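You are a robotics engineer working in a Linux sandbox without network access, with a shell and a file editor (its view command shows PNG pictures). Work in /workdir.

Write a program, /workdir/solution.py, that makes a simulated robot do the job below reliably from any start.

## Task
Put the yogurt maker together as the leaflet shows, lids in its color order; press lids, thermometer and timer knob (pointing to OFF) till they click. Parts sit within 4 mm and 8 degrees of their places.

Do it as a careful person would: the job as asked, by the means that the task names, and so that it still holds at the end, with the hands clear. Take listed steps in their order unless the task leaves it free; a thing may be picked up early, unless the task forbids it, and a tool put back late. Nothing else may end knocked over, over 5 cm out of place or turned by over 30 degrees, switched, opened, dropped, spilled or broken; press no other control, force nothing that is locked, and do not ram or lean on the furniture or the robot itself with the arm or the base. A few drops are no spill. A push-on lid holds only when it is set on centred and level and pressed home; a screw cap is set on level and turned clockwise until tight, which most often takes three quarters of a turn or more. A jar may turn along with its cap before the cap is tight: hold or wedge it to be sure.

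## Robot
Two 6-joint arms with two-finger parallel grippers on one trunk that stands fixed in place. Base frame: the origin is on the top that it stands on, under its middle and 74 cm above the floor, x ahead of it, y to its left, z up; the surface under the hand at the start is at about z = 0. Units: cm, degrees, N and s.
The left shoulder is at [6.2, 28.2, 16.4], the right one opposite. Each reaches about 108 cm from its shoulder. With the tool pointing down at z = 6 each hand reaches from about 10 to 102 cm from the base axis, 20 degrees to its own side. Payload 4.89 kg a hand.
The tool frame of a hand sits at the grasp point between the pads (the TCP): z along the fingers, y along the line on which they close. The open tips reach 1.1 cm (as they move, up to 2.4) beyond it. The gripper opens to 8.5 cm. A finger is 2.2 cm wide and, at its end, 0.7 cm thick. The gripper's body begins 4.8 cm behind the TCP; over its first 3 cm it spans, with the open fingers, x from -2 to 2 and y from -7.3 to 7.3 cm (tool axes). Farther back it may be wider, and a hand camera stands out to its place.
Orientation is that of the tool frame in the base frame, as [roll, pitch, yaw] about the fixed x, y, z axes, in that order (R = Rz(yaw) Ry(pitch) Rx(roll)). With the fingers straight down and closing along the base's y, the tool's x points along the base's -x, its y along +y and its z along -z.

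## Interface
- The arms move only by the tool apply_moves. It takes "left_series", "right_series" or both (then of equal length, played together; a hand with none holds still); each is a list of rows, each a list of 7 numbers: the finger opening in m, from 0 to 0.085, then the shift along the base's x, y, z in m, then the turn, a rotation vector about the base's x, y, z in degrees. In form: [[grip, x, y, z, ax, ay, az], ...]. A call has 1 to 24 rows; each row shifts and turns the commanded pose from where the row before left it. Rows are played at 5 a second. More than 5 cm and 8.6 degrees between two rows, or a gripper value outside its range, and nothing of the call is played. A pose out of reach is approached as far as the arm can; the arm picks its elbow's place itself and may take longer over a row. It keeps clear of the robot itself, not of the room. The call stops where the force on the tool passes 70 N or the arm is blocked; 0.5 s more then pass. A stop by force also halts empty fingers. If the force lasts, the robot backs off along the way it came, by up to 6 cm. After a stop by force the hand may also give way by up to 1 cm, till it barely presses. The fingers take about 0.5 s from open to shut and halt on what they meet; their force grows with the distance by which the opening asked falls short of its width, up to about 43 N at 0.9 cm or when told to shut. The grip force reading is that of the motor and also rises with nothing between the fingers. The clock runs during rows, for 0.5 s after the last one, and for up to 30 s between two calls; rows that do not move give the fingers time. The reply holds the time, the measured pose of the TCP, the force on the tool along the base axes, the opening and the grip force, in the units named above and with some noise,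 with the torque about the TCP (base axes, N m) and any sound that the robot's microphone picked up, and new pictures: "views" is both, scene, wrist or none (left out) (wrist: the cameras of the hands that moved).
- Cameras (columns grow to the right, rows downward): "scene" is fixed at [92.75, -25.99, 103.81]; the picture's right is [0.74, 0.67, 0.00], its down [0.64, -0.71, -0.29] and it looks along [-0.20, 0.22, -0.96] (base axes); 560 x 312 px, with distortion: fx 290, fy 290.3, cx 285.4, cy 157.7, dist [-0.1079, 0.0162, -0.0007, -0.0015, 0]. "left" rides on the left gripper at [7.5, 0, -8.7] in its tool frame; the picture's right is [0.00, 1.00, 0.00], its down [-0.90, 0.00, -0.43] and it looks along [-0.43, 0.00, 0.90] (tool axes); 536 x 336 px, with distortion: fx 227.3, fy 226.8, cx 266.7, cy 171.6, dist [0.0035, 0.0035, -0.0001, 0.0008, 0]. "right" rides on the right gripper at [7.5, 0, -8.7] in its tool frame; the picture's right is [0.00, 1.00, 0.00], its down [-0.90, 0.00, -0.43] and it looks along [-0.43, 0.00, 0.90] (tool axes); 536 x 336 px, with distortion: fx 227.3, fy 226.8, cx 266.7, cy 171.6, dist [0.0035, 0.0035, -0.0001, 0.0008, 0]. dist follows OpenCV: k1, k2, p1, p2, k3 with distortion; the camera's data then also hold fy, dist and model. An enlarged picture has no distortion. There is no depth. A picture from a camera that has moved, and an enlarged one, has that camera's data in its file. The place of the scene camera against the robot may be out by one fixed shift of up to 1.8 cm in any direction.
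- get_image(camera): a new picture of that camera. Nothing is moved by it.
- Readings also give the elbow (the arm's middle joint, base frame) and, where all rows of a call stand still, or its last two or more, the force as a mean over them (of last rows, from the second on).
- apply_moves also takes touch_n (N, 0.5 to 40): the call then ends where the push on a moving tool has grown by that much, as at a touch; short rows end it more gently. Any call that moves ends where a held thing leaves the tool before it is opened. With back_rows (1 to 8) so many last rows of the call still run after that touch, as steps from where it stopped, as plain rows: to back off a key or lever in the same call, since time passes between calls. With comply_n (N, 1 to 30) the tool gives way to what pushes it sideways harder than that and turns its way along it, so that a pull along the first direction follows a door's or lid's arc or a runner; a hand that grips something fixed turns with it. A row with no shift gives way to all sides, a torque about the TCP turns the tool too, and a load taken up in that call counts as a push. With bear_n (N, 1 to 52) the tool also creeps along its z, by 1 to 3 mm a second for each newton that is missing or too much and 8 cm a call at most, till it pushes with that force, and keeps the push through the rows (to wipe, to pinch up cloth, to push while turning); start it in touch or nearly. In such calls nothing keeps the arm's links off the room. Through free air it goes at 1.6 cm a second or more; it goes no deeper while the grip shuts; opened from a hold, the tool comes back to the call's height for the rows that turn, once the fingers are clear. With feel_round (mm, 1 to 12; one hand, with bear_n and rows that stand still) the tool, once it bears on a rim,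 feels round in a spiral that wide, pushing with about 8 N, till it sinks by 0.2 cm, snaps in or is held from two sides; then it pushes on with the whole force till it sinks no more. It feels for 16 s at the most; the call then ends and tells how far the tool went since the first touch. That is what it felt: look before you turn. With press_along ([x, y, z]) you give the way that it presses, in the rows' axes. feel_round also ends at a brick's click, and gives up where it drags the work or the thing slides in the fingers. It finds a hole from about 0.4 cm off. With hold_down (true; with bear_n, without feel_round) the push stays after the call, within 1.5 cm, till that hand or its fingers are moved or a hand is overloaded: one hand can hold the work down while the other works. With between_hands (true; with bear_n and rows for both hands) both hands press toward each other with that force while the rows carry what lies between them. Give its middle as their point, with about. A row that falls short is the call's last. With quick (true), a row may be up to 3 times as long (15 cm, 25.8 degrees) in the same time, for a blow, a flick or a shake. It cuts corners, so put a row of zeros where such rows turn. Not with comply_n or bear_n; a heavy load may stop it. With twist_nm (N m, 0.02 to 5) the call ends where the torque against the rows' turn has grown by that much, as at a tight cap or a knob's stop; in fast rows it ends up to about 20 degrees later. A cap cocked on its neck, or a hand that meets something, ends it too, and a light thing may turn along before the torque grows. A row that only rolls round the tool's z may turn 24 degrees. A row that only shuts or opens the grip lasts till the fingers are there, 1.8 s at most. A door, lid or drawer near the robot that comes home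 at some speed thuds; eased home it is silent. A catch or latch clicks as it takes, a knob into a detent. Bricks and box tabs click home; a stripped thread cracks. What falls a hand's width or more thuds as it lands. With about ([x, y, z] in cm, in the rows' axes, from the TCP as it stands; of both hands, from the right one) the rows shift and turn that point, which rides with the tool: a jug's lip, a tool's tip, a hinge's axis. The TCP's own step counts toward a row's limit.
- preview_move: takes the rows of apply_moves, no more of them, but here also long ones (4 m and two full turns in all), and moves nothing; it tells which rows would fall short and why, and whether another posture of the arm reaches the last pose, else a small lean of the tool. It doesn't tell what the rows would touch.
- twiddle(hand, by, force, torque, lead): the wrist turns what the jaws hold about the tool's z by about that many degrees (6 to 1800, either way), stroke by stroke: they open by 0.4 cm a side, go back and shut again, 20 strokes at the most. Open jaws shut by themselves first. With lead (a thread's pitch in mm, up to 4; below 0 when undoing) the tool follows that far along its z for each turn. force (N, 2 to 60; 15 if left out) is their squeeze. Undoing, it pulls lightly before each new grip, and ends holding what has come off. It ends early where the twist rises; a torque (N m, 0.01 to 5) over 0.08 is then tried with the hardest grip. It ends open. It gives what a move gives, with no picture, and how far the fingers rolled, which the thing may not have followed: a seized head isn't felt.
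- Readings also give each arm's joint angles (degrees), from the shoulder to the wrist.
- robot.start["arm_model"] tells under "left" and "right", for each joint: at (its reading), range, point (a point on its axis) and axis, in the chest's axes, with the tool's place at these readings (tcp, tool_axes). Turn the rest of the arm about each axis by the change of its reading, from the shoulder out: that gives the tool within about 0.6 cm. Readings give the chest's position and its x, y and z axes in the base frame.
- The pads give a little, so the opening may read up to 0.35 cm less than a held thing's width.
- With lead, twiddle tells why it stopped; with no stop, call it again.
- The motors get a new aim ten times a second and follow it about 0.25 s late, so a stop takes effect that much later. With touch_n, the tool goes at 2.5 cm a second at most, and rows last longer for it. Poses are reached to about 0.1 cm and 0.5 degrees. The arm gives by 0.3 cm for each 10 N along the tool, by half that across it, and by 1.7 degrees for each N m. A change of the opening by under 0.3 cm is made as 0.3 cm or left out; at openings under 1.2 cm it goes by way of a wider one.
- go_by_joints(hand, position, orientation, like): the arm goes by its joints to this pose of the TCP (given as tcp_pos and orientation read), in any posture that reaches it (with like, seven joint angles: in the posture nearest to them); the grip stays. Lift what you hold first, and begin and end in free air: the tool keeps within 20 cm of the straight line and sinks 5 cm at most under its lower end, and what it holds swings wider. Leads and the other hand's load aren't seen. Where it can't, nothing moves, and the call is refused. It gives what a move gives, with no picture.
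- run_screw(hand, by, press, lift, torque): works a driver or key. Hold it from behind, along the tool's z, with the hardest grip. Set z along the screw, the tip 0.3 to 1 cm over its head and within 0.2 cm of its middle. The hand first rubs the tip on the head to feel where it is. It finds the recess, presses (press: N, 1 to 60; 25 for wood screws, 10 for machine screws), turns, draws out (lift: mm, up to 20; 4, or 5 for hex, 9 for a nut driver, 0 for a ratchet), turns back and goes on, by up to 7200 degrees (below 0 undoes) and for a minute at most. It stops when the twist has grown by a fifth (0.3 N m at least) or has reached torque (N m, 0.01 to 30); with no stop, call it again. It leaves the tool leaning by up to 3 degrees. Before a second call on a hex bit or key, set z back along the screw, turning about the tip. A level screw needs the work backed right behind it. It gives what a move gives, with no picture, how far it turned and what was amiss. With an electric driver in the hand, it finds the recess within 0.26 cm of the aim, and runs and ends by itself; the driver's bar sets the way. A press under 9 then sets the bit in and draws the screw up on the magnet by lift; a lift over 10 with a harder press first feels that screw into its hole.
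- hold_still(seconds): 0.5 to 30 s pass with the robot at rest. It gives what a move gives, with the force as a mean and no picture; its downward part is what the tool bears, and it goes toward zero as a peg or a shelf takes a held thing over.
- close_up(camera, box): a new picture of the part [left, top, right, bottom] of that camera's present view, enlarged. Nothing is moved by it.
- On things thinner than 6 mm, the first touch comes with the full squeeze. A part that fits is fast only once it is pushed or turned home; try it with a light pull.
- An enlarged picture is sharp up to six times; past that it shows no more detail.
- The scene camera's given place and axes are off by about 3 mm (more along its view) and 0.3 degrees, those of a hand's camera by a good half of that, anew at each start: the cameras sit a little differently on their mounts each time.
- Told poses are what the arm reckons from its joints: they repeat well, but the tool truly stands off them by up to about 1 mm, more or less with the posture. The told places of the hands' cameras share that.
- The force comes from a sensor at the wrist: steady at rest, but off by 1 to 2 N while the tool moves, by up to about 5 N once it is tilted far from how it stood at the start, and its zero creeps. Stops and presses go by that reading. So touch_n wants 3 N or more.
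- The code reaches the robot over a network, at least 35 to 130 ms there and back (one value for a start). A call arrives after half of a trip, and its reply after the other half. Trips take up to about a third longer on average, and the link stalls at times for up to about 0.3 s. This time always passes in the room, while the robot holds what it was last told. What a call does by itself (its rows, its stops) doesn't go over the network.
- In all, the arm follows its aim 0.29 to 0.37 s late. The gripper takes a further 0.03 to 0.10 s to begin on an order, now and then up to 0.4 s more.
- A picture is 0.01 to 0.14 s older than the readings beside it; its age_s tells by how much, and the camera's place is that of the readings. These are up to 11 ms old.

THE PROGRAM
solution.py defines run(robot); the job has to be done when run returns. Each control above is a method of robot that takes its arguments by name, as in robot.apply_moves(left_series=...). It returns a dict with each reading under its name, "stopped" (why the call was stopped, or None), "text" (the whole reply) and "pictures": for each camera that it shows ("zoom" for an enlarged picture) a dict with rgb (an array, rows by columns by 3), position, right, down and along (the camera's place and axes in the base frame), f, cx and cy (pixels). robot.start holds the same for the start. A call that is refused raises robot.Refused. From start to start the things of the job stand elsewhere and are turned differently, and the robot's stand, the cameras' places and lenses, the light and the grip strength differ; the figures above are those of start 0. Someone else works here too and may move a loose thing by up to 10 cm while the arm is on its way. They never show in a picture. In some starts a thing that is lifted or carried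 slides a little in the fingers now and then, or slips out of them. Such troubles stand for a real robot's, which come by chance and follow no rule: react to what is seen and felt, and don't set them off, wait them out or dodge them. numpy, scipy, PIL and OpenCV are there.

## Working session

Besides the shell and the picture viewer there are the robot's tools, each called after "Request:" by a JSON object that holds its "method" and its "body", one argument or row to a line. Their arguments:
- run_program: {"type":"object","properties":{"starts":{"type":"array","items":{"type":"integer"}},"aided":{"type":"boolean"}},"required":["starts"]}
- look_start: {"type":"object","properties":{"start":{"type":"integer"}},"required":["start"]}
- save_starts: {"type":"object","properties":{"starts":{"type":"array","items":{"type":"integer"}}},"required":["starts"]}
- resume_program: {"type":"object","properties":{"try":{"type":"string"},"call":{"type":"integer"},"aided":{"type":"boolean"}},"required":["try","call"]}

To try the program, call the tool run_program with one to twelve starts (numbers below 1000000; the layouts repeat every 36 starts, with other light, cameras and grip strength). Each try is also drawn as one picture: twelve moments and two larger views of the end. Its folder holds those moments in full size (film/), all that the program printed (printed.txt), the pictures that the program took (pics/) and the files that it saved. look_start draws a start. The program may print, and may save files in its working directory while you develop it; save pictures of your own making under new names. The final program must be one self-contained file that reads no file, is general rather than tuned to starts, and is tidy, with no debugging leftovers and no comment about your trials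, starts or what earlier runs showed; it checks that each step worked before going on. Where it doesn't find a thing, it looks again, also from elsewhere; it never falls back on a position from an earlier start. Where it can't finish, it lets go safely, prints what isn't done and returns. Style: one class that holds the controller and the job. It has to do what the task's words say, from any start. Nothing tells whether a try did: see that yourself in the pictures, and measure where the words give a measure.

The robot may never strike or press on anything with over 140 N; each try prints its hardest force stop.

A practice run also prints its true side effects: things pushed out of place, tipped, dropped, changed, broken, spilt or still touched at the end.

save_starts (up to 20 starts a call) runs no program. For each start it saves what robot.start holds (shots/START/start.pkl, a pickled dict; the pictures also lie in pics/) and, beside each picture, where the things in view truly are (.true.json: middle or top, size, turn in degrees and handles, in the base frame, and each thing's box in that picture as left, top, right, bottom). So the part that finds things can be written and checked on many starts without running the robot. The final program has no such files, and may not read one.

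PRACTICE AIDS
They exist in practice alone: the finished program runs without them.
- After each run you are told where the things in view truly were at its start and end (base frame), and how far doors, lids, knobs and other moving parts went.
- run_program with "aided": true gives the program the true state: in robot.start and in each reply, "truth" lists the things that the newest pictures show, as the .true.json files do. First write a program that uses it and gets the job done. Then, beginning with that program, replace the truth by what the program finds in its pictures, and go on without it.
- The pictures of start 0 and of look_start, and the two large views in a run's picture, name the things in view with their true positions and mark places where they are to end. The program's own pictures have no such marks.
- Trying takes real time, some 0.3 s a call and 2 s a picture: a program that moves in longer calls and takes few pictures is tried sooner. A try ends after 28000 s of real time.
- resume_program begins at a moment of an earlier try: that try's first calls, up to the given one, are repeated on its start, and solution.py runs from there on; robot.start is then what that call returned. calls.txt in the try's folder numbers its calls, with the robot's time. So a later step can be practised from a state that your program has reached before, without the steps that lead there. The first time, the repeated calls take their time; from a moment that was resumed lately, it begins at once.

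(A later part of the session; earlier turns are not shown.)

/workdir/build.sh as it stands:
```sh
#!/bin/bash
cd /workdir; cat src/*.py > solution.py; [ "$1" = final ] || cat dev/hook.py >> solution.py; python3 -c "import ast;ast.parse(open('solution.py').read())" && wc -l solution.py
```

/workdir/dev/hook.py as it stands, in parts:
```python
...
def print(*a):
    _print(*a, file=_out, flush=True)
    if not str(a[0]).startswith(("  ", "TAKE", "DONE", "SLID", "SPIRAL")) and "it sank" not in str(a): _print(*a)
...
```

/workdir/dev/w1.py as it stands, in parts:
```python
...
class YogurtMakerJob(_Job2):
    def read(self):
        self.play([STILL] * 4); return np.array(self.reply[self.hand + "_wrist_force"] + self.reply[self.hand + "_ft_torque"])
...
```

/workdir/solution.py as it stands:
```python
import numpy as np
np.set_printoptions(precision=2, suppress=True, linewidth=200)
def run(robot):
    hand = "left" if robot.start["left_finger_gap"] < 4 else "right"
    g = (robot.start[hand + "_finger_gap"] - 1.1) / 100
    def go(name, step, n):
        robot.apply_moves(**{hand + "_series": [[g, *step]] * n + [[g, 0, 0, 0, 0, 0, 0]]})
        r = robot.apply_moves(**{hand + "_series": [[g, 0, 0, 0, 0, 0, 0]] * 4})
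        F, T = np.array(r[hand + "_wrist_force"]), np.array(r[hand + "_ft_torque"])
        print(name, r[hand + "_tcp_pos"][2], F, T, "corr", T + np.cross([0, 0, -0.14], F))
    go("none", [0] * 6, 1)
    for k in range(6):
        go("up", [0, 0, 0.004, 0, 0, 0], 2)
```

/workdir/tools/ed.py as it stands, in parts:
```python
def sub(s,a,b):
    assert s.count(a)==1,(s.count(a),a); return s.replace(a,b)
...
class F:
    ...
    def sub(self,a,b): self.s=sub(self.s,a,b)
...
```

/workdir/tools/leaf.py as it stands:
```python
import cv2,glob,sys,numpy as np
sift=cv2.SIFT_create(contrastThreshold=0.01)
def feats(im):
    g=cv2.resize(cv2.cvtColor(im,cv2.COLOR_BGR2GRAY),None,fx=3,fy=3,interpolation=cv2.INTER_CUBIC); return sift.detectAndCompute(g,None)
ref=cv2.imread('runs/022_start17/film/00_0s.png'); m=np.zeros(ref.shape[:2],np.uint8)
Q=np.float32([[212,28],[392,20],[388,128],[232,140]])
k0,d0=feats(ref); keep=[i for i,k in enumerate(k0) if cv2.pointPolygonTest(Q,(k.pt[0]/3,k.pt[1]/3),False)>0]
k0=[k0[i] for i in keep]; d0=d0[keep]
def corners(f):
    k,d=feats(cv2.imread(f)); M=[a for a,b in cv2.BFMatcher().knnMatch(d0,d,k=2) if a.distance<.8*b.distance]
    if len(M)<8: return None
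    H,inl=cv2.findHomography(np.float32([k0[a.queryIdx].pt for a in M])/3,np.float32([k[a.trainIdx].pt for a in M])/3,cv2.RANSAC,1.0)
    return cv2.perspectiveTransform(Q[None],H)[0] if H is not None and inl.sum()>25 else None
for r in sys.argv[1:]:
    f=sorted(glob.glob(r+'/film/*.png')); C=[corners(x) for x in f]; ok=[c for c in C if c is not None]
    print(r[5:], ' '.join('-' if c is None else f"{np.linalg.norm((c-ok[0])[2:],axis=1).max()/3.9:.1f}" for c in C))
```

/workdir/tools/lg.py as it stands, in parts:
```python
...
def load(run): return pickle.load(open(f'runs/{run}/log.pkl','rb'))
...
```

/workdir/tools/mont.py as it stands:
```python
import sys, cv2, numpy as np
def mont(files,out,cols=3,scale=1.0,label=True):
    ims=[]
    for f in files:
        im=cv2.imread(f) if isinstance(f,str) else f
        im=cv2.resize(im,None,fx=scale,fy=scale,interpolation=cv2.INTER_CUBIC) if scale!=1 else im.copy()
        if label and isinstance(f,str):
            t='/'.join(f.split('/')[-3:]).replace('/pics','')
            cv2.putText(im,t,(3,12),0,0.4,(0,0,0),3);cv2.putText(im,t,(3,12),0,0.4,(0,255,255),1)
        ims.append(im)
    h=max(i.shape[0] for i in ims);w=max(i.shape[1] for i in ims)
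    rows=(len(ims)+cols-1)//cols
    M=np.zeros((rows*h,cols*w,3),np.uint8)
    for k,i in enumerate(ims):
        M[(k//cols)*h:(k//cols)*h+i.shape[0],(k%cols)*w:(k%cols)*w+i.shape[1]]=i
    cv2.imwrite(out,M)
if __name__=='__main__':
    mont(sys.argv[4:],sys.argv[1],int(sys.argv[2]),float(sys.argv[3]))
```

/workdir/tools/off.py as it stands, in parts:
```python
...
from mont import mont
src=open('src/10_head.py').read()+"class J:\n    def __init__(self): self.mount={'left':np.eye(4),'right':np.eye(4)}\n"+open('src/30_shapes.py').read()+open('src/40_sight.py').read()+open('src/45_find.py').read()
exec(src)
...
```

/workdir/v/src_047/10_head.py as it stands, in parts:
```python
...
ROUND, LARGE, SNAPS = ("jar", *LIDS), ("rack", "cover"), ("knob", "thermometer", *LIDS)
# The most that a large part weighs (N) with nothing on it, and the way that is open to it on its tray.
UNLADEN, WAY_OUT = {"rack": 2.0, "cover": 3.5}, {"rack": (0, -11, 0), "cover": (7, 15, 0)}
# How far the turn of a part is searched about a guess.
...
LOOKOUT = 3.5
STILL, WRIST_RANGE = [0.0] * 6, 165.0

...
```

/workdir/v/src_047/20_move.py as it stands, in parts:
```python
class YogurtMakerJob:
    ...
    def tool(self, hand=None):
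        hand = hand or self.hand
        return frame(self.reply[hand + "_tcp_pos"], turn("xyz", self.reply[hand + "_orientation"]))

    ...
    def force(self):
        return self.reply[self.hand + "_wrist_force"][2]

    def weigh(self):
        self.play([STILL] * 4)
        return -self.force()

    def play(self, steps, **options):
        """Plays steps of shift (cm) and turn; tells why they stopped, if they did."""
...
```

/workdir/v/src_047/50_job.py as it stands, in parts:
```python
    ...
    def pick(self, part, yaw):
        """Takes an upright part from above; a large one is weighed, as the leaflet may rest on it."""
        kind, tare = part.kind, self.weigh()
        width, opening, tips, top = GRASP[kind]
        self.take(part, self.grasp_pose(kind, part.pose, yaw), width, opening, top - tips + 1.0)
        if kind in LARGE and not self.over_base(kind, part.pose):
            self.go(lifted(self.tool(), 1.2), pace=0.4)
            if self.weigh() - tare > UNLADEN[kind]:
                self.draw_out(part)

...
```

Request:
{"method": "resume_program", "body": {
  "try": "047_start120",
  "call": 518,
  "aided": true
}}

```text
start 120: the program ran to its end; ended at 790 s after 14 calls; force stops 0; side effects: yog cover is still touched; picture: runs/050_start120/film.png
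truly, at the start (base frame, cm): yogurt maker base middle [65.9, -11.9, 2.9], turned 93.0 degrees; jar rack middle [53.9, -40.7, 2.8], turned 92.0 degrees; yogurt jar middle [74.6, -47.6, 3.9], turned 92.0 degrees; yogurt jar middle [66.7, -48.0, 3.9], turned 92.0 degrees; yogurt jar middle [74.3, -39.7, 3.9], turned 92.0 degrees; yogurt jar middle [66.4, -40.1, 3.9], turned 92.0 degrees; yogurt jar middle [73.9, -31.8, 3.9], turned 92.0 degrees; yogurt jar middle [66.0, -32.2, 3.9], turned 92.0 degrees; clear cover middle [54.3, 17.8, 4.4], turned 88.0 degrees; red jar lid middle [67.1, 16.4, 1.1], turned 88.0 degrees; red jar lid middle [75.1, 24.2, 1.1], turned 88.0 degrees; yellow jar lid middle [74.7, 8.2, 1.1], turned 88.0 degrees; yellow jar lid middle [67.4, 24.4, 1.1], turned 88.0 degrees; blue jar lid middle [74.9, 16.2, 1.1], turned 88.0 degrees; blue jar lid middle [66.9, 8.4, 1.1], turned 88.0 degrees; dial thermometer middle [74.9, 30.8, 2.2], turned 154.0 degrees
truly, at the end (base frame, cm): yogurt maker base middle [65.9, -11.9, 2.9], turned 93.0 degrees; jar rack middle [63.7, -12.0, 4.5], turned 93.0 degrees; yogurt jar middle [68.0, -19.1, 5.6], turned 58.0 degrees; yogurt jar middle [60.4, -19.5, 5.6], turned 139.0 degrees; yogurt jar middle [67.6, -11.8, 5.6], turned 138.0 degrees; yogurt jar middle [59.8, -12.2, 5.6], turned 133.0 degrees; yogurt jar middle [67.4, -4.6, 5.6], turned 178.0 degrees; yogurt jar middle [59.4, -5.0, 5.6], turned 98.0 degrees; clear cover middle [54.3, 18.3, 10.4], turned 89.0 degrees; red jar lid middle [60.4, -19.5, 8.7], turned 93.0 degrees; red jar lid middle [68.0, -19.1, 8.7], turned -127.0 degrees; yellow jar lid middle [59.8, -12.2, 8.7], turned 123.0 degrees; yellow jar lid middle [67.6, -11.8, 8.7],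 turned 94.0 degrees; blue jar lid middle [67.4, -4.6, 8.7], turned 88.0 degrees; blue jar lid middle [59.4, -5.0, 8.7], turned 88.0 degrees; dial thermometer middle [75.0, 30.8, 2.2], turned 155.0 degrees
none 10.08 [ 0.  -1.2 -4.5] [ 0.33 -0.18  0.02] corr [ 0.16 -0.18  0.02]
up 10.87 [ 0.8 -0.9 -6. ] [ 0.32 -0.05  0.  ] corr [ 0.19 -0.16  0.  ]
up 11.68 [ 1.1 -0.7 -4.9] [ 0.27  0.01 -0.01] corr [ 0.17 -0.14 -0.01]
up 12.43 [ 1.2 -1.4 -4.5] [ 0.36  0.05 -0.02] corr [ 0.16 -0.12 -0.02]
up 13.25 [ 0.8 -1.1 -5.6] [ 0.35 -0.06  0.  ] corr [ 0.2  -0.17  0.  ]
up 14.11 [ 0.3  0.4 -6.2] [ 0.17 -0.15  0.01] corr [ 0.23 -0.19  0.01]
up 14.86 [ 0.2 -0.8 -5.5] [ 0.3  -0.1  -0.02] corr [ 0.19 -0.13 -0.02]
```

Request:
{"method": "resume_program", "body": {
  "try": "047_start54",
  "call": 78,
  "aided": true
}}

```text
start 54: the program ran to its end; ended at 161 s after 14 calls; force stops 0; side effects: yog rack is still touched; picture: runs/051_start54/film.png
truly, at the start (base frame, cm): yogurt maker base middle [64.8, -1.4, 2.9], turned 90.0 degrees; jar rack middle [54.3, -30.8, 2.8], turned 94.0 degrees; yogurt jar middle [75.1, -37.2, 3.9], turned 94.0 degrees; yogurt jar middle [67.2, -37.7, 3.9], turned 94.0 degrees; yogurt jar middle [74.6, -29.3, 3.9], turned 94.0 degrees; yogurt jar middle [67.8, -29.0, 3.9], turned 78.0 degrees; yogurt jar middle [74.1, -21.5, 3.9], turned 94.0 degrees; yogurt jar middle [66.2, -22.0, 3.9], turned 94.0 degrees; clear cover middle [54.3, 27.0, 4.4], turned 90.0 degrees; red jar lid middle [67.2, 26.0, 1.1], turned 90.0 degrees; red jar lid middle [75.0, 34.0, 1.1], turned 90.0 degrees; yellow jar lid middle [75.0, 18.0, 1.1], turned 90.0 degrees; yellow jar lid middle [67.2, 34.0, 1.1], turned 90.0 degrees; blue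 jar lid middle [75.0, 26.0, 1.1], turned 90.0 degrees; blue jar lid middle [67.2, 18.0, 1.1], turned 90.0 degrees; dial thermometer middle [72.3, 40.8, 3.4], turned 90.0 degrees
truly, at the end (base frame, cm): yogurt maker base middle [64.8, -1.4, 2.9], turned 90.0 degrees; jar rack middle [54.2, -30.8, 8.8], turned 94.0 degrees; yogurt jar middle [75.1, -37.2, 3.9], turned 94.0 degrees; yogurt jar middle [67.2, -37.7, 3.9], turned 94.0 degrees; yogurt jar middle [74.6, -29.3, 3.9], turned 94.0 degrees; yogurt jar middle [67.8, -29.0, 3.9], turned 78.0 degrees; yogurt jar middle [74.1, -21.5, 3.9], turned 94.0 degrees; yogurt jar middle [66.2, -22.0, 3.9], turned 94.0 degrees; clear cover middle [54.3, 27.0, 4.4], turned 90.0 degrees; red jar lid middle [67.2, 26.0, 1.1], turned 90.0 degrees; red jar lid middle [75.0, 34.0, 1.1], turned 90.0 degrees; yellow jar lid middle [75.0, 18.0, 1.1], turned 90.0 degrees; yellow jar lid middle [67.2, 34.0, 1.1], turned 90.0 degrees; blue jar lid middle [75.0, 26.0, 1.1], turned 90.0 degrees; blue jar lid middle [67.2, 18.0, 1.1], turned 90.0 degrees; dial thermometer middle [72.3, 40.8, 3.4], turned 90.0 degrees
none 5.17 [-0.2  0.4 -2.4] [-0.19 -0.14 -0.03] corr [-0.13 -0.11 -0.03]
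up 5.9 [ 0.2  0.2 -2.8] [-0.17 -0.08 -0.01] corr [-0.14 -0.11 -0.01]
up 6.74 [-0.6  0.2 -2.5] [-0.18 -0.22 -0.01] corr [-0.15 -0.14 -0.01]
up 7.49 [-0.3 -0.2 -2.6] [-0.13 -0.18 -0.01] corr [-0.16 -0.14 -0.01]
up 8.32 [-0.5  0.4 -2.5] [-0.2  -0.17  0.  ] corr [-0.14 -0.1   0.  ]
up 9.18 [-0.1 -0.3 -2.7] [-0.11 -0.13 -0.02] corr [-0.15 -0.12 -0.02]
up 9.92 [-0.5  0.2 -2.5] [-0.16 -0.19 -0.02] corr [-0.13 -0.12 -0.02]
```

```bash
cd /workdir && ls runs/047_start120/pics | grep -E "^(50[3-9]|51|52)" | grep png; ls runs/047_start54/pics | grep -E "^0(6|7|8)" | grep png;  ls runs/047_start156/pics | grep -E "^(47|48|50)" | grep png
```

```text
509_zoom.png
513_zoom.png
517_zoom.png
520_zoom.png
521_zoom.png
525_zoom.png
063_zoom.png
080_right.png
082_zoom.png
087_right.png
470_zoom.png
485_zoom.png
489_zoom.png
500_zoom.png
501_zoom.png
504_zoom.png
```

```bash
cd /workdir && cat > /tmp/e.py <<'EOF'
exec(open('tools/ed.py').read())
with F('src/10_head.py') as f:
    f.sub('''# The most that a large part weighs (N) with nothing on it, and the way that is open to it on its tray.
UNLADEN, WAY_OUT = {"rack": 2.0, "cover": 3.5}, {"rack": (0, -11, 0), "cover": (7, 15, 0)}''',
'''# The most torque (N m) that a large part gives with nothing on it, and the way that is open to it on its tray.
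BALANCED, WAY_OUT = 0.08, {"rack": (0, -11, 0), "cover": (7, 15, 0)}''')
    f.sub('''STILL, WRIST_RANGE = [0.0] * 6, 165.0''', '''STILL, WRIST_RANGE, SENSOR_TO_TCP = [0.0] * 6, 165.0, 14.0''')
with F('src/20_move.py') as f:
    f.sub('''    def weigh(self):
        self.play([STILL] * 4)
        return -self.force()
''', '''    def torque(self):
        """The torque about the wrist's sensor, at rest; errors of the force have no share in it."""
        self.play([STILL] * 4)
        lever = SENSOR_TO_TCP / 100 * self.tool()[:3, 2]
        return self.reply[self.hand + "_ft_torque"] + np.cross(lever, self.reply[self.hand + "_wrist_force"])
''')
with F('src/50_job.py') as f:
    f.sub('''a large one is weighed, as the leaflet may rest on it."""
        kind, tare = part.kind, self.weigh()''', '''a large one that hangs lopsided has the leaflet resting on it."""
        kind, tare = part.kind, self.torque()''')
    f.sub('''if self.weigh() - tare > UNLADEN[kind]:''', '''if np.linalg.norm(self.torque() - tare) > BALANCED:''')
with F('dev/hook.py') as f:
    f.sub('''    def weigh(self):
        w = super().weigh(); print(f'  c{self.robot.calls} weigh {w}'); return w''', '''    def torque(self):
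        w = super().torque(); print(f'  c{self.robot.calls} torque {w.round(3).tolist()} load {self.load and self.load.part.kind}'); return w''')
EOF
python3 /tmp/e.py && ./build.sh && awk 'length>120' src/*.py; sed -n 1,40p tools/state.py
```

```text
1425 solution.py
import sys,pickle,zlib,base64
s=pickle.load(open(f'runs/{sys.argv[1]}/states.pkl','rb'))
if len(sys.argv)<3: print(list(s)); sys.exit()
d=pickle.loads(s[int(sys.argv[2])])
import numpy as np
for v in d['lens'].values():
    v.rgb=None; v.picture=None; v.truth=None
print("import zlib,base64\nSTATE=zlib.decompress(base64.b64decode(%r))"%base64.b64encode(zlib.compress(pickle.dumps(d))).decode())
```

Request:
{"method": "run_program", "body": {
  "starts": [120,48,54,17,22,5],
  "aided": true
}}

```text
start 120: the program ran to its end; ended at 988 s after 628 calls; force stops 0; side effects: none; picture: runs/052_start120/film.png
truly, at the start (base frame, cm): yogurt maker base middle [65.9, -11.9, 2.9], turned 93.0 degrees; jar rack middle [53.9, -40.7, 2.8], turned 92.0 degrees; yogurt jar middle [74.6, -47.6, 3.9], turned 92.0 degrees; yogurt jar middle [66.7, -48.0, 3.9], turned 92.0 degrees; yogurt jar middle [74.3, -39.7, 3.9], turned 92.0 degrees; yogurt jar middle [66.4, -40.1, 3.9], turned 92.0 degrees; yogurt jar middle [73.9, -31.8, 3.9], turned 92.0 degrees; yogurt jar middle [66.0, -32.2, 3.9], turned 92.0 degrees; clear cover middle [54.3, 17.8, 4.4], turned 88.0 degrees; red jar lid middle [67.1, 16.4, 1.1], turned 88.0 degrees; red jar lid middle [75.1, 24.2, 1.1], turned 88.0 degrees; yellow jar lid middle [74.7, 8.2, 1.1], turned 88.0 degrees; yellow jar lid middle [67.4, 24.4, 1.1], turned 88.0 degrees; blue jar lid middle [74.9, 16.2, 1.1], turned 88.0 degrees; blue jar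 lid middle [66.9, 8.4, 1.1], turned 88.0 degrees; dial thermometer middle [74.9, 30.8, 2.2], turned 154.0 degrees
truly, at the end (base frame, cm): yogurt maker base middle [65.9, -11.9, 2.9], turned 93.0 degrees; jar rack middle [63.8, -12.0, 4.5], turned 93.0 degrees; yogurt jar middle [68.1, -19.0, 5.6], turned 58.0 degrees; yogurt jar middle [60.4, -19.4, 5.6], turned 138.0 degrees; yogurt jar middle [67.8, -11.9, 5.6], turned 133.0 degrees; yogurt jar middle [60.0, -12.2, 5.6], turned 133.0 degrees; yogurt jar middle [67.3, -4.7, 5.6], turned 177.0 degrees; yogurt jar middle [59.5, -5.1, 5.6], turned 92.0 degrees; clear cover middle [63.5, -11.9, 8.9], turned 93.0 degrees; red jar lid middle [60.4, -19.4, 8.7], turned 94.0 degrees; red jar lid middle [68.1, -19.0, 8.7], turned -127.0 degrees; yellow jar lid middle [60.0, -12.2, 8.7], turned 123.0 degrees; yellow jar lid middle [67.8, -11.9, 8.7], turned 94.0 degrees; blue jar lid middle [67.3, -4.7, 8.7], turned 89.0 degrees; blue jar lid middle [59.5, -5.1, 8.7], turned 88.0 degrees; dial thermometer middle [63.2, -4.7, 9.8], turned 93.0 degrees

start 48: the program ran to its end; ended at 1037 s after 647 calls; force stops 0; side effects: none; picture: runs/052_start48/film.png
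truly, at the start (base frame, cm): yogurt maker base middle [65.9, -11.9, 2.9], turned 93.0 degrees; jar rack middle [53.9, -40.7, 2.8], turned 92.0 degrees; yogurt jar middle [74.6, -47.6, 3.9], turned 92.0 degrees; yogurt jar middle [66.7, -48.0, 3.9], turned 92.0 degrees; yogurt jar middle [74.3, -39.7, 3.9], turned 92.0 degrees; yogurt jar middle [66.4, -40.1, 3.9], turned 92.0 degrees; yogurt jar middle [73.9, -31.8, 3.9], turned 92.0 degrees; yogurt jar middle [66.0, -32.2, 3.9], turned 92.0 degrees; clear cover middle [54.3, 17.8, 4.4], turned 88.0 degrees; red jar lid middle [67.1, 16.4, 1.1], turned 88.0 degrees; red jar lid middle [75.1, 24.2, 1.1], turned 88.0 degrees; yellow jar lid middle [74.7, 8.2, 1.1], turned 88.0 degrees; yellow jar lid middle [67.4, 24.4, 1.1], turned 88.0 degrees; blue jar lid middle [74.9, 16.2, 1.1], turned 88.0 degrees; blue jar lid middle [66.9, 8.4, 1.1], turned 88.0 degrees; dial thermometer middle [74.9, 30.8, 2.2], turned 154.0 degrees
truly, at the end (base frame, cm): yogurt maker base middle [65.9, -11.9, 2.9], turned 93.0 degrees; jar rack middle [63.8, -12.1, 4.5], turned 93.0 degrees; yogurt jar middle [68.1, -19.2, 5.6], turned 53.0 degrees; yogurt jar middle [60.1, -19.5, 5.6], turned 137.0 degrees; yogurt jar middle [67.6, -12.0, 5.6], turned 133.0 degrees; yogurt jar middle [59.8, -12.4, 5.6], turned 133.0 degrees; yogurt jar middle [67.4, -4.9, 5.6], turned 179.0 degrees; yogurt jar middle [59.5, -5.1, 5.6], turned 95.0 degrees; clear cover middle [63.8, -12.1, 8.9], turned 93.0 degrees; red jar lid middle [68.1, -19.2, 8.7], turned -167.0 degrees; red jar lid middle [60.1, -19.5, 8.7], turned 138.0 degrees; yellow jar lid middle [59.8, -12.4, 8.7], turned 58.0 degrees; yellow jar lid middle [67.6, -12.0, 8.7],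 turned 99.0 degrees; blue jar lid middle [59.5, -5.1, 8.7], turned 88.0 degrees; blue jar lid middle [67.4, -4.9, 8.7], turned 88.0 degrees; dial thermometer middle [63.5, -4.9, 9.8], turned 93.0 degrees
STOP c276 449.4 stopped in row 2 (left hand): the arm was blocked (upper arm on something outside); the commanded pose is now the measured one
Trying again: the arm was stopped: stopped in row 2 (left hand): the arm was blocked (upper arm on something outside); the commanded pose is now the measured one

start 54: the program ran to its end; ended at 893 s after 562 calls; force stops 0; side effects: none; picture: runs/052_start54/film.png
truly, at the start (base frame, cm): yogurt maker base middle [64.8, -1.4, 2.9], turned 90.0 degrees; jar rack middle [54.3, -30.8, 2.8], turned 94.0 degrees; yogurt jar middle [75.1, -37.2, 3.9], turned 94.0 degrees; yogurt jar middle [67.2, -37.7, 3.9], turned 94.0 degrees; yogurt jar middle [74.6, -29.3, 3.9], turned 94.0 degrees; yogurt jar middle [67.8, -29.0, 3.9], turned 78.0 degrees; yogurt jar middle [74.1, -21.5, 3.9], turned 94.0 degrees; yogurt jar middle [66.2, -22.0, 3.9], turned 94.0 degrees; clear cover middle [54.3, 27.0, 4.4], turned 90.0 degrees; red jar lid middle [67.2, 26.0, 1.1], turned 90.0 degrees; red jar lid middle [75.0, 34.0, 1.1], turned 90.0 degrees; yellow jar lid middle [75.0, 18.0, 1.1], turned 90.0 degrees; yellow jar lid middle [67.2, 34.0, 1.1], turned 90.0 degrees; blue jar lid middle [75.0, 26.0, 1.1], turned 90.0 degrees; blue jar lid middle [67.2, 18.0, 1.1], turned 90.0 degrees; dial thermometer middle [72.3, 40.8, 3.4], turned 90.0 degrees
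truly, at the end (base frame, cm): yogurt maker base middle [64.8, -1.4, 2.9], turned 90.0 degrees; jar rack middle [62.6, -1.4, 4.5], turned 90.0 degrees; yogurt jar middle [66.5, -8.7, 5.6], turned 54.0 degrees; yogurt jar middle [58.8, -8.5, 5.6], turned 134.0 degrees; yogurt jar middle [66.6, -1.5, 5.6], turned 129.0 degrees; yogurt jar middle [58.8, -1.4, 5.6], turned 47.0 degrees; yogurt jar middle [66.6, 5.8, 5.6], turned 169.0 degrees; yogurt jar middle [58.8, 5.8, 5.6], turned 89.0 degrees; clear cover middle [62.6, -1.3, 8.9], turned 89.0 degrees; red jar lid middle [66.5, -8.7, 8.7], turned 115.0 degrees; red jar lid middle [58.8, -8.5, 8.7], turned 100.0 degrees; yellow jar lid middle [58.8, -1.4, 8.7], turned 125.0 degrees; yellow jar lid middle [66.6, -1.5, 8.7], turned 90.0 degrees; blue jar lid middle [58.8, 5.8, 8.7], turned 70.0 degrees; blue jar lid middle [66.6, 5.8, 8.7], turned 90.0 degrees; dial thermometer middle [62.7, 5.9, 9.8], turned 89.0 degrees
STOP c71 131.1 stopped in row 14 (right hand): the arm was blocked (forearm on something outside); the commanded pose is now the measured one
Trying again: something is in the hand's way

start 17: the program ran to its end; ended at 837 s after 555 calls; force stops 0; side effects: none; picture: runs/052_start17/film.png
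truly, at the start (base frame, cm): yogurt maker base middle [52.0, 8.9, 2.9], turned -4.0 degrees; jar rack middle [39.5, -20.3, 2.8], turned 97.0 degrees; yogurt jar middle [60.4, -24.7, 3.9], turned 10.0 degrees; yogurt jar middle [52.9, -26.5, 3.9], turned 97.0 degrees; yogurt jar middle [59.8, -17.7, 3.9], turned 97.0 degrees; yogurt jar middle [51.9, -18.7, 3.9], turned 97.0 degrees; yogurt jar middle [58.8, -9.9, 3.9], turned 97.0 degrees; yogurt jar middle [50.7, -9.8, 3.9], turned 24.0 degrees; clear cover middle [39.3, 37.0, 4.4], turned 90.0 degrees; red jar lid middle [52.2, 36.0, 1.1], turned 90.0 degrees; red jar lid middle [60.0, 44.0, 1.1], turned 90.0 degrees; yellow jar lid middle [60.0, 28.0, 1.1], turned 90.0 degrees; yellow jar lid middle [52.2, 44.0, 1.1], turned 90.0 degrees; blue jar lid middle [60.0, 36.0, 1.1], turned 90.0 degrees; blue jar lid middle [52.2, 28.0, 1.1], turned 90.0 degrees; dial thermometer middle [57.3, 50.8, 3.4], turned 90.0 degrees
truly, at the end (base frame, cm): yogurt maker base middle [52.1, 8.9, 2.9], turned -4.0 degrees; jar rack middle [52.2, 11.0, 4.5], turned 176.0 degrees; yogurt jar middle [52.0, 7.0, 5.6], turned 6.0 degrees; yogurt jar middle [59.1, 6.6, 5.6], turned 48.0 degrees; yogurt jar middle [59.6, 14.4, 5.6], turned -179.0 degrees; yogurt jar middle [44.7, 7.7, 5.6], turned 178.0 degrees; yogurt jar middle [52.4, 14.8, 5.6], turned 128.0 degrees; yogurt jar middle [45.4, 15.5, 5.6], turned -1.0 degrees; clear cover middle [52.4, 11.0, 8.9], turned -4.0 degrees; red jar lid middle [44.7, 7.7, 8.7], turned 115.0 degrees; red jar lid middle [45.4, 15.5, 8.7], turned 125.0 degrees; yellow jar lid middle [52.4, 14.8, 8.7], turned 55.0 degrees; yellow jar lid middle [52.0, 7.0, 8.7], turned 90.0 degrees;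 blue jar lid middle [59.1, 6.6, 8.7], turned 110.0 degrees; blue jar lid middle [59.6, 14.4, 8.7], turned 90.0 degrees; dial thermometer middle [59.6, 10.5, 9.7], turned -5.0 degrees

start 22: the program ran to its end; ended at 890 s after 574 calls; force stops 0; side effects: none; picture: runs/052_start22/film.png
truly, at the start (base frame, cm): yogurt maker base middle [52.5, -11.8, 2.9], turned 89.0 degrees; jar rack middle [38.3, -39.5, 2.8], turned 91.0 degrees; yogurt jar middle [58.8, -47.1, 3.9], turned 91.0 degrees; yogurt jar middle [50.9, -47.2, 3.9], turned 91.0 degrees; yogurt jar middle [58.7, -39.2, 3.9], turned 91.0 degrees; yogurt jar middle [50.8, -39.3, 3.9], turned 91.0 degrees; yogurt jar middle [58.6, -31.3, 3.9], turned 91.0 degrees; yogurt jar middle [50.7, -31.4, 3.9], turned 91.0 degrees; clear cover middle [39.3, 17.0, 4.4], turned 90.0 degrees; red jar lid middle [52.2, 16.0, 1.1], turned 90.0 degrees; red jar lid middle [60.0, 24.0, 1.1], turned 90.0 degrees; yellow jar lid middle [60.0, 8.0, 1.1], turned 90.0 degrees; yellow jar lid middle [52.2, 24.0, 1.1], turned 90.0 degrees; blue jar lid middle [60.0, 16.0, 1.1], turned 90.0 degrees; blue jar lid middle [52.2, 8.0, 1.1], turned 90.0 degrees; dial thermometer middle [57.3, 30.8, 3.4], turned 90.0 degrees
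truly, at the end (base frame, cm): yogurt maker base middle [52.5, -11.8, 2.9], turned 89.0 degrees; jar rack middle [50.4, -11.6, 4.5], turned -91.0 degrees; yogurt jar middle [54.1, -18.9, 5.6], turned 50.0 degrees; yogurt jar middle [46.5, -18.8, 5.6], turned 138.0 degrees; yogurt jar middle [54.3, -11.7, 5.6], turned 50.0 degrees; yogurt jar middle [46.5, -11.5, 5.6], turned 131.0 degrees; yogurt jar middle [54.5, -4.5, 5.6], turned 171.0 degrees; yogurt jar middle [46.7, -4.3, 5.6], turned 1.0 degrees; clear cover middle [50.5, -11.7, 8.9], turned 89.0 degrees; red jar lid middle [46.5, -18.8, 8.7], turned 90.0 degrees; red jar lid middle [54.1, -18.9, 8.7], turned 125.0 degrees; yellow jar lid middle [46.5, -11.5, 8.7], turned 46.0 degrees; yellow jar lid middle [54.3, -11.7, 8.7], turned 90.0 degrees; blue jar lid middle [54.5, -4.5, 8.7], turned 115.0 degrees; blue jar lid middle [46.7, -4.3, 8.7], turned 90.0 degrees; dial thermometer middle [50.6, -4.5, 9.8], turned 88.0 degrees

start 5: the program ran to its end; ended at 1137 s after 641 calls; force stops 0; side effects: none; picture: runs/052_start5/film.png
truly, at the start (base frame, cm): yogurt maker base middle [58.5, 4.9, 2.9], turned 93.0 degrees; jar rack middle [49.2, -26.9, 2.8], turned 96.0 degrees; yogurt jar middle [71.5, -31.4, 3.9], turned -142.0 degrees; yogurt jar middle [62.5, -33.3, 3.9], turned 96.0 degrees; yogurt jar middle [68.0, -24.0, 3.9], turned 13.0 degrees; yogurt jar middle [61.6, -25.5, 3.9], turned 96.0 degrees; yogurt jar middle [68.6, -16.8, 3.9], turned 96.0 degrees; yogurt jar middle [60.8, -17.6, 3.9], turned 96.0 degrees; clear cover middle [49.3, 32.0, 4.4], turned 90.0 degrees; red jar lid middle [62.2, 31.0, 1.1], turned 90.0 degrees; red jar lid middle [70.0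, 39.0, 1.1], turned 90.0 degrees; yellow jar lid middle [70.0, 23.0, 1.1], turned 90.0 degrees; yellow jar lid middle [62.2, 39.0, 1.1], turned 90.0 degrees; blue jar lid middle [70.0, 31.0, 1.1], turned 90.0 degrees; blue jar lid middle [62.2, 23.0, 1.1], turned 90.0 degrees; dial thermometer middle [67.3, 45.8, 3.4], turned 90.0 degrees
truly, at the end (base frame, cm): yogurt maker base middle [58.5, 4.9, 2.9], turned 93.0 degrees; jar rack middle [56.4, 4.8, 4.5], turned 93.0 degrees; yogurt jar middle [52.9, -2.6, 5.6], turned -98.0 degrees; yogurt jar middle [60.7, -2.2, 5.6], turned 109.0 degrees; yogurt jar middle [60.5, 4.8, 5.6], turned 27.0 degrees; yogurt jar middle [52.5, 4.5, 5.6], turned 45.0 degrees; yogurt jar middle [60.1, 12.1, 5.6], turned 101.0 degrees; yogurt jar middle [52.2, 11.8, 5.6], turned 92.0 degrees; clear cover middle [56.4, 4.8, 8.9], turned 93.0 degrees; red jar lid middle [60.7, -2.2, 8.7], turned 90.0 degrees; red jar lid middle [52.9, -2.6, 8.7], turned 125.0 degrees; yellow jar lid middle [52.5, 4.5, 8.7], turned 55.0 degrees; yellow jar lid middle [60.5, 4.8, 8.7], turned 90.0 degrees; blue jar lid middle [52.2, 11.8, 8.7], turned 151.0 degrees; blue jar lid middle [60.1, 12.1, 8.7], turned 135.0 degrees; dial thermometer middle [56.1, 12.0, 9.7], turned 92.0 degrees
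STOP c209 356.4 stopped in row 10 (right hand): the held thing left the tool; the commanded pose is now the measured one
Trying again: the jar slipped out of the fingers
Trying again: the jar is not where it was
```

```bash
cd /workdir && for s in 120 48 54 17 22 5; do echo == $s; grep "torque" runs/052_start$s/log.txt | grep -B1 -E "load (rack|cover)" | grep -v "^--"; done; python3 tools/leaf.py runs/052_*; for s in 120 48 54; do a=$(ls runs/052_start$s/film/*.png | head -1); b=$(ls runs/052_start$s/film/*.png | tail -1); echo $a $b; done | xargs python3 tools/mont.py /tmp/m.png 2 1.3; grep -n -B6 -A6 STOP runs/052_start48/log.txt | cut -c1-220;  grep -n -B6 -A12 STOP runs/052_start54/log.txt | cut -c1-220
```

```text
== 120
  c79 torque [-0.008, -0.002, -0.01] load None
  c90 torque [0.013, 0.029, -0.02] load rack
  c504 torque [0.03, -0.026, 0.001] load None
  c517 torque [0.229, -0.161, -0.001] load cover
== 48
  c73 torque [-0.002, -0.006, 0.01] load None
  c84 torque [0.009, -0.016, -0.02] load rack
  c519 torque [0.008, 0.034, -0.01] load None
  c528 torque [0.171, -0.092, -0.05] load cover
== 54
  c86 torque [0.004, 0.014, 0.01] load None
  c94 torque [-0.139, -0.094, 0.0] load rack
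  c490 torque [0.008, -0.022, -0.04] load None
  c498 torque [-0.013, -0.017, -0.03] load cover
== 17
  c79 torque [-0.012, 0.04, -0.0] load None
  c92 torque [-0.006, 0.03, -0.02] load rack
  c484 torque [0.032, -0.002, 0.02] load None
  c492 torque [0.013, 0.006, 0.0] load cover
== 22
  c70 torque [-0.006, 0.0, 0.01] load None
  c79 torque [-0.002, -0.002, -0.0] load rack
  c494 torque [-0.012, 0.002, -0.02] load None
  c507 torque [-0.011, -0.027, 0.03] load cover
== 5
  c69 torque [-0.006, 0.004, -0.0] load None
  c78 torque [-0.016, -0.008, -0.0] load rack
  c568 torque [0.012, -0.0, 0.0] load None
  c577 torque [0.012, -0.008, -0.03] load cover
052_start120 0.0 0.2 0.1 0.1 0.3 0.3 0.3 0.2 - - 5.2 5.2
052_start17 0.0 2.4 2.5 2.3 2.4 2.5 2.5 2.6 2.7 2.6 3.0 3.0
052_start22 0.0 1.7 1.9 1.8 2.3 2.2 2.1 1.9 1.7 1.6 1.7 1.8
052_start48 0.0 - 0.3 - 0.4 0.2 0.2 0.3 - - - 8.0
052_start5 0.0 - 0.1 0.3 0.1 0.1 0.2 0.4 0.1 - - 0.2
052_start54 0.0 - 0.2 0.8 0.2 4.3 - - 4.1 4.2 4.1 4.2
181-  gap 5.28 held [-0.02  0.06  2.26]
182-  #79 c274 check_load red lid at [ 67.2  -15.56  12.99] yaw 104.8 tilt 0.0 m0.68 s0.72 err [-0.    0.04  0.01] yaw -88.2 truetilt 0
183-  #79 c274 check_load red lid at [ 67.19 -15.5   12.89] yaw 104.8 tilt 0.0 m0.71 s0.73 err [-0.01  0.1  -0.09] yaw -88.2 truetilt 0
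184-  #79 c274 check_load red lid at [ 67.18 -15.47  12.85] yaw 104.8 tilt 0.9 m0.70 s0.74 err [-0.02  0.12 -0.13] yaw -88.2 truetilt 0
185-  load [-0.03 -0.04 -0.  ] [ 0. -0. -0.] gap 5.28
186-  #80 c275 find_seat jar at [ 68.05 -19.11   2.2 ] yaw 93.0 tilt 0.0 m0.80 s1.00 err [-0.05  0.09  0.  ] yaw 40.0 truetilt 0
187:STOP c276 449.4 stopped in row 2 (left hand): the arm was blocked (upper arm on something outside); the commanded pose is now the measured one
188-Trying again: the arm was stopped: stopped in row 2 (left hand): the arm was blocked (upper arm on something outside); the commanded pose is now the measured one
189-  c279 sink left -0.00 F [-0.8, 0.1, 1.2] T [0.01, -0.09, -0.02]
190-  #82 c289 search-survey cover at [54.52 17.72  0.5 ] yaw 90.0 tilt 0.0 m0.85 s0.00 err [ 0.22 -0.08 -0.05] yaw 2.0 truetilt 0
191-  #82 c289 search-survey red lid at [67.02 16.47  0.5 ] yaw 0.0 tilt 0.0 m0.98 s0.00 err [0.02 0.07 0.02] yaw -88.0 truetilt 0
192-  #82 c289 search-survey red lid at [75.27 24.22  0.5 ] yaw 0.0 tilt 0.0 m0.97 s0.00 err [0.07 0.02 0.02] yaw -88.0 truetilt 0
193-  #82 c289 search-survey yellow lid at [67.4  24.47  0.5 ] yaw 0.0 tilt 0.0 m0.98 s0.00 err [-0.    0.07  0.02] yaw -88.0 truetilt 0
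38-  #19 c66 check_base base at [62.54 -1.32  0.  ] yaw 90.0 tilt 0.0 m0.84 s0.75 err [-0.11  0.08 -0.05] yaw -0.0 truetilt 0
39-  #19 c66 check_base base at [62.54 -1.32  0.  ] yaw 90.0 tilt 0.0 m0.84 s0.75 err [-0.11  0.08 -0.05] yaw -0.0 truetilt 0
40-  #20 c68 search-sight rack at [ 54.28 -30.6    0.5 ] yaw 93.0 tilt 0.0 m0.81 s0.00 err [-0.02  0.2   0.  ] yaw -1.0 truetilt 0
41-  #20 c68 sight rack at [ 54.22 -30.81   0.5 ] yaw 93.9 tilt 0.0 m0.89 s0.88 err [-0.08 -0.01  0.  ] yaw -0.1 truetilt 0
42-  c69 torque [0.012, -0.004, 0.01] load None
43-TAKE rack c69 t=124.7 yaw -86 lean 0 room 4.22
44:STOP c71 131.1 stopped in row 14 (right hand): the arm was blocked (forearm on something outside); the commanded pose is now the measured one
45-  c71 feel in close_in left 1.85 F [-0.4, 0.1, -0.2]
46-Trying again: something is in the hand's way
47-  #22 c80 search-survey rack at [ 54.29 -30.82   0.5 ] yaw 93.0 tilt 0.0 m0.86 s0.00 err [-0.01 -0.02  0.  ] yaw -1.0 truetilt 0
48-  #22 c80 search-survey jar at [ 66.16 -21.95   0.5 ] yaw 0.0 tilt 0.0 m0.91 s0.00 err [-0.04  0.05  0.  ] yaw -94.0 truetilt 0
49-  #22 c80 search-survey jar at [ 74.04 -21.45   0.5 ] yaw 0.0 tilt 0.0 m0.90 s0.00 err [-0.06  0.05  0.  ] yaw -94.0 truetilt 0
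50-  #22 c80 search-survey jar at [ 67.16 -37.7    0.5 ] yaw 0.0 tilt 0.0 m0.90 s0.00 err [-0.04  0.    0.  ] yaw -94.0 truetilt 0
51-  #22 c80 search-survey jar at [ 75.16 -37.2    0.5 ] yaw 0.0 tilt 0.0 m0.89 s0.00 err [0.06 0.   0.  ] yaw -94.0 truetilt 0
52-  #22 c80 search-survey jar at [ 74.66 -29.32   0.5 ] yaw 0.0 tilt 0.0 m0.86 s0.00 err [ 0.06 -0.02  0.  ] yaw -94.0 truetilt 0
53-  #22 c80 search-survey jar at [ 67.66 -28.95   0.5 ] yaw 0.0 tilt 0.0 m0.86 s0.00 err [-0.14  0.05  0.  ] yaw -78.0 truetilt 0
54-  #23 c82 search-check_base base at [62.79 -1.32  0.  ] yaw 90.0 tilt 0.0 m0.81 s0.00 err [ 0.14  0.08 -0.05] yaw 0.0 truetilt 0
55-  #23 c82 check_base base at [62.54 -1.36  0.  ] yaw 90.1 tilt 0.0 m0.82 s0.77 err [-0.11  0.04 -0.05] yaw 0.1 truetilt 0
56-  #23 c82 check_base base at [62.54 -1.36  0.  ] yaw 90.1 tilt 0.0 m0.82 s0.77 err [-0.11  0.04 -0.05] yaw 0.1 truetilt 0
```

View /tmp/m.png

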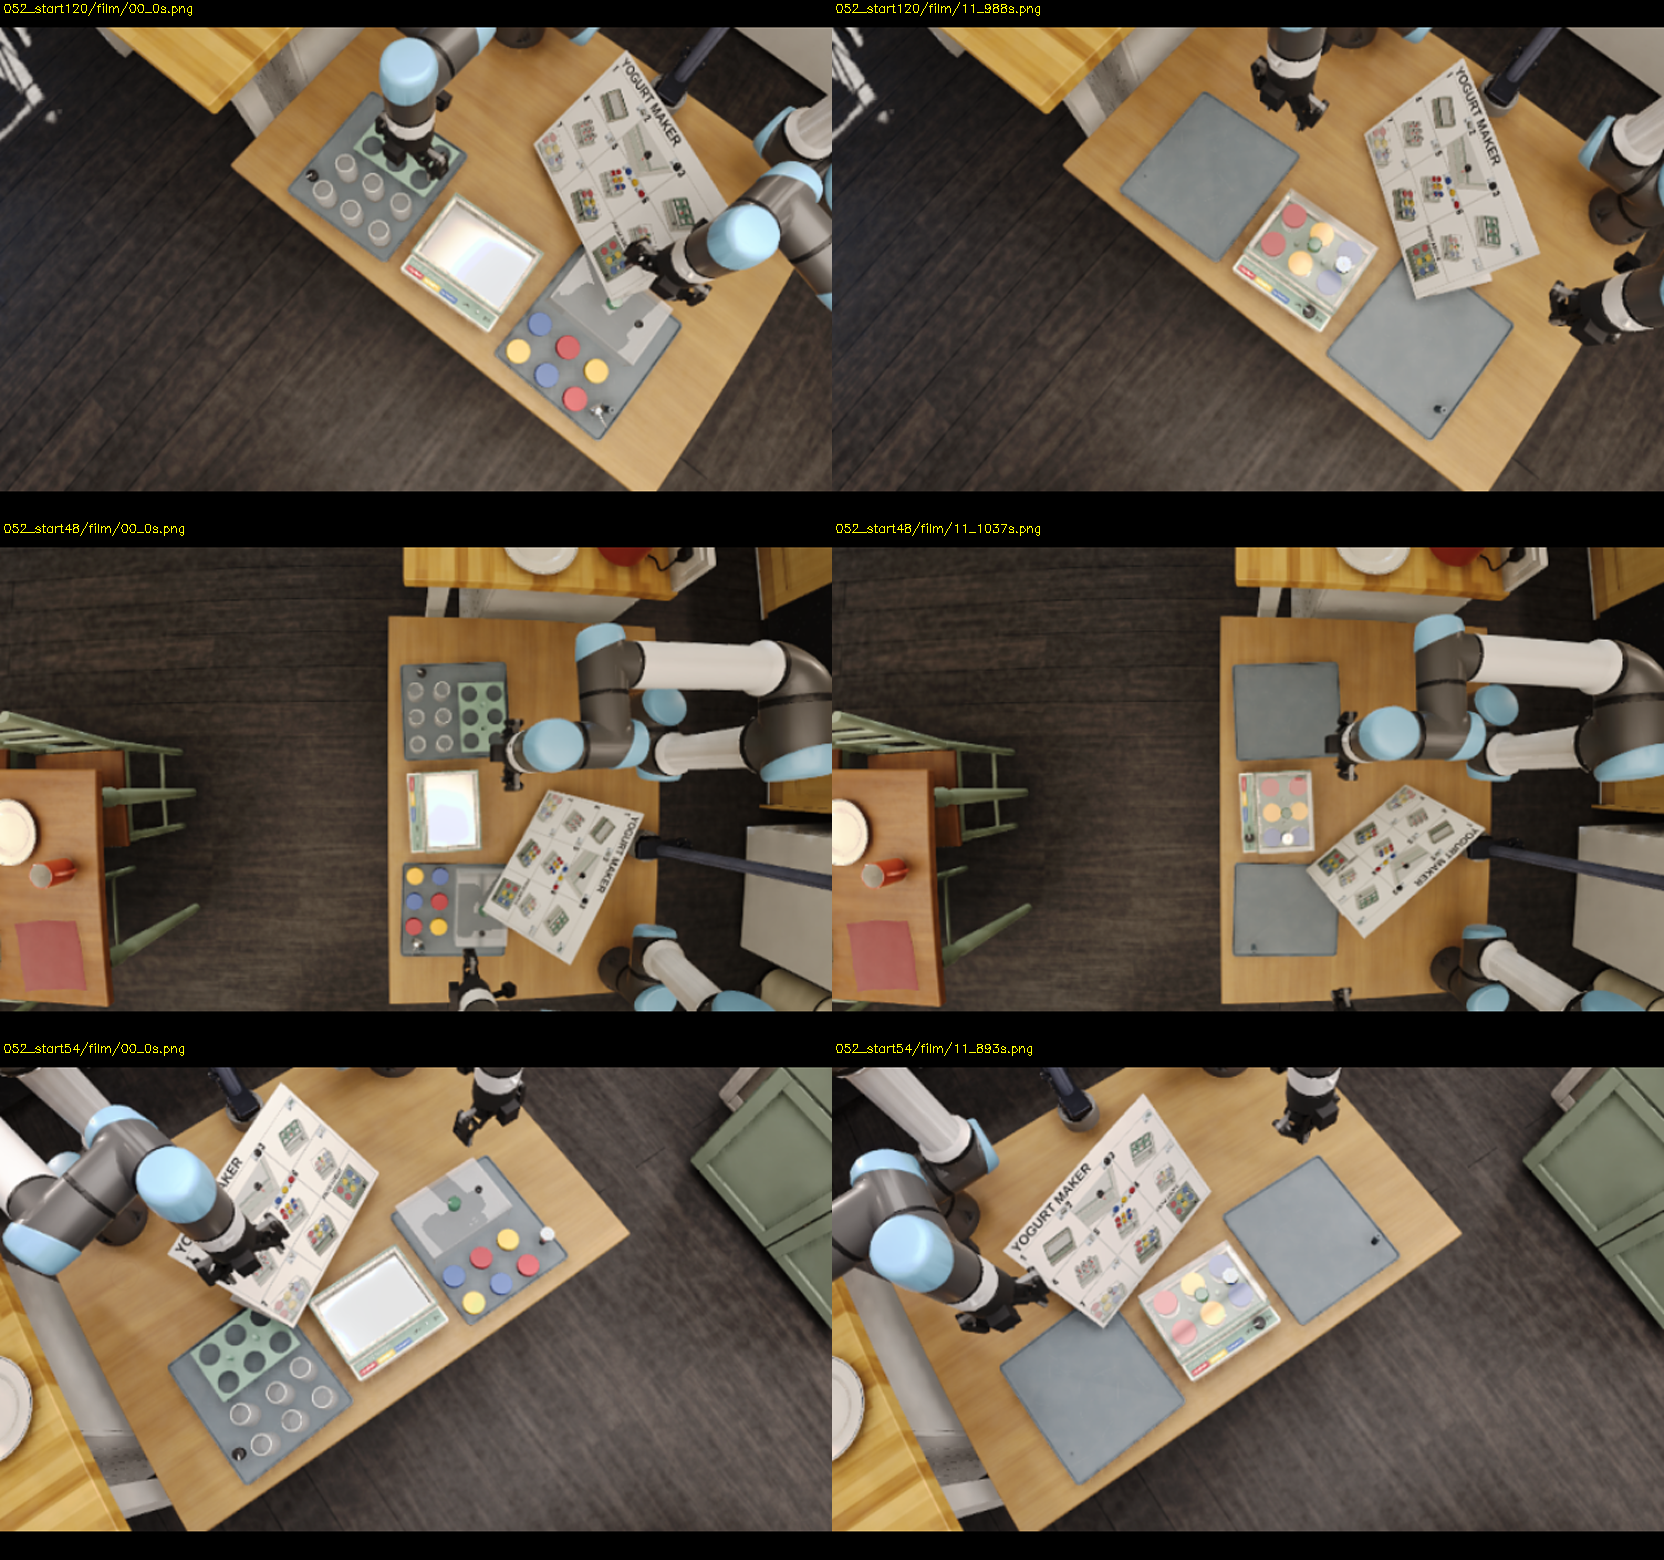

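```bash
cd /workdir && ./build.sh final && cp -r src v/src_053 && python3 -m pyflakes solution.py 2>/dev/null; grep -n "UNLADEN\|weigh(" solution.py; awk 'length>120' solution.py | wc -l; ls runs | sed 's/.*start//' | sort -nu | tr '\n' ' '
```

```text
1340 solution.py
0
0 1 2 3 4 5 6 7 8 9 10 11 12 13 14 15 16 17 19 20 21 22 23 24 25 26 27 28 30 33 35 41 48 54 88 91 92 93 94 95 97 98 99 100 101 102 103 104 105 106 107 108 109 110 117 119 120 122 123 143 144 147 156 161 166 168 173 177 
```

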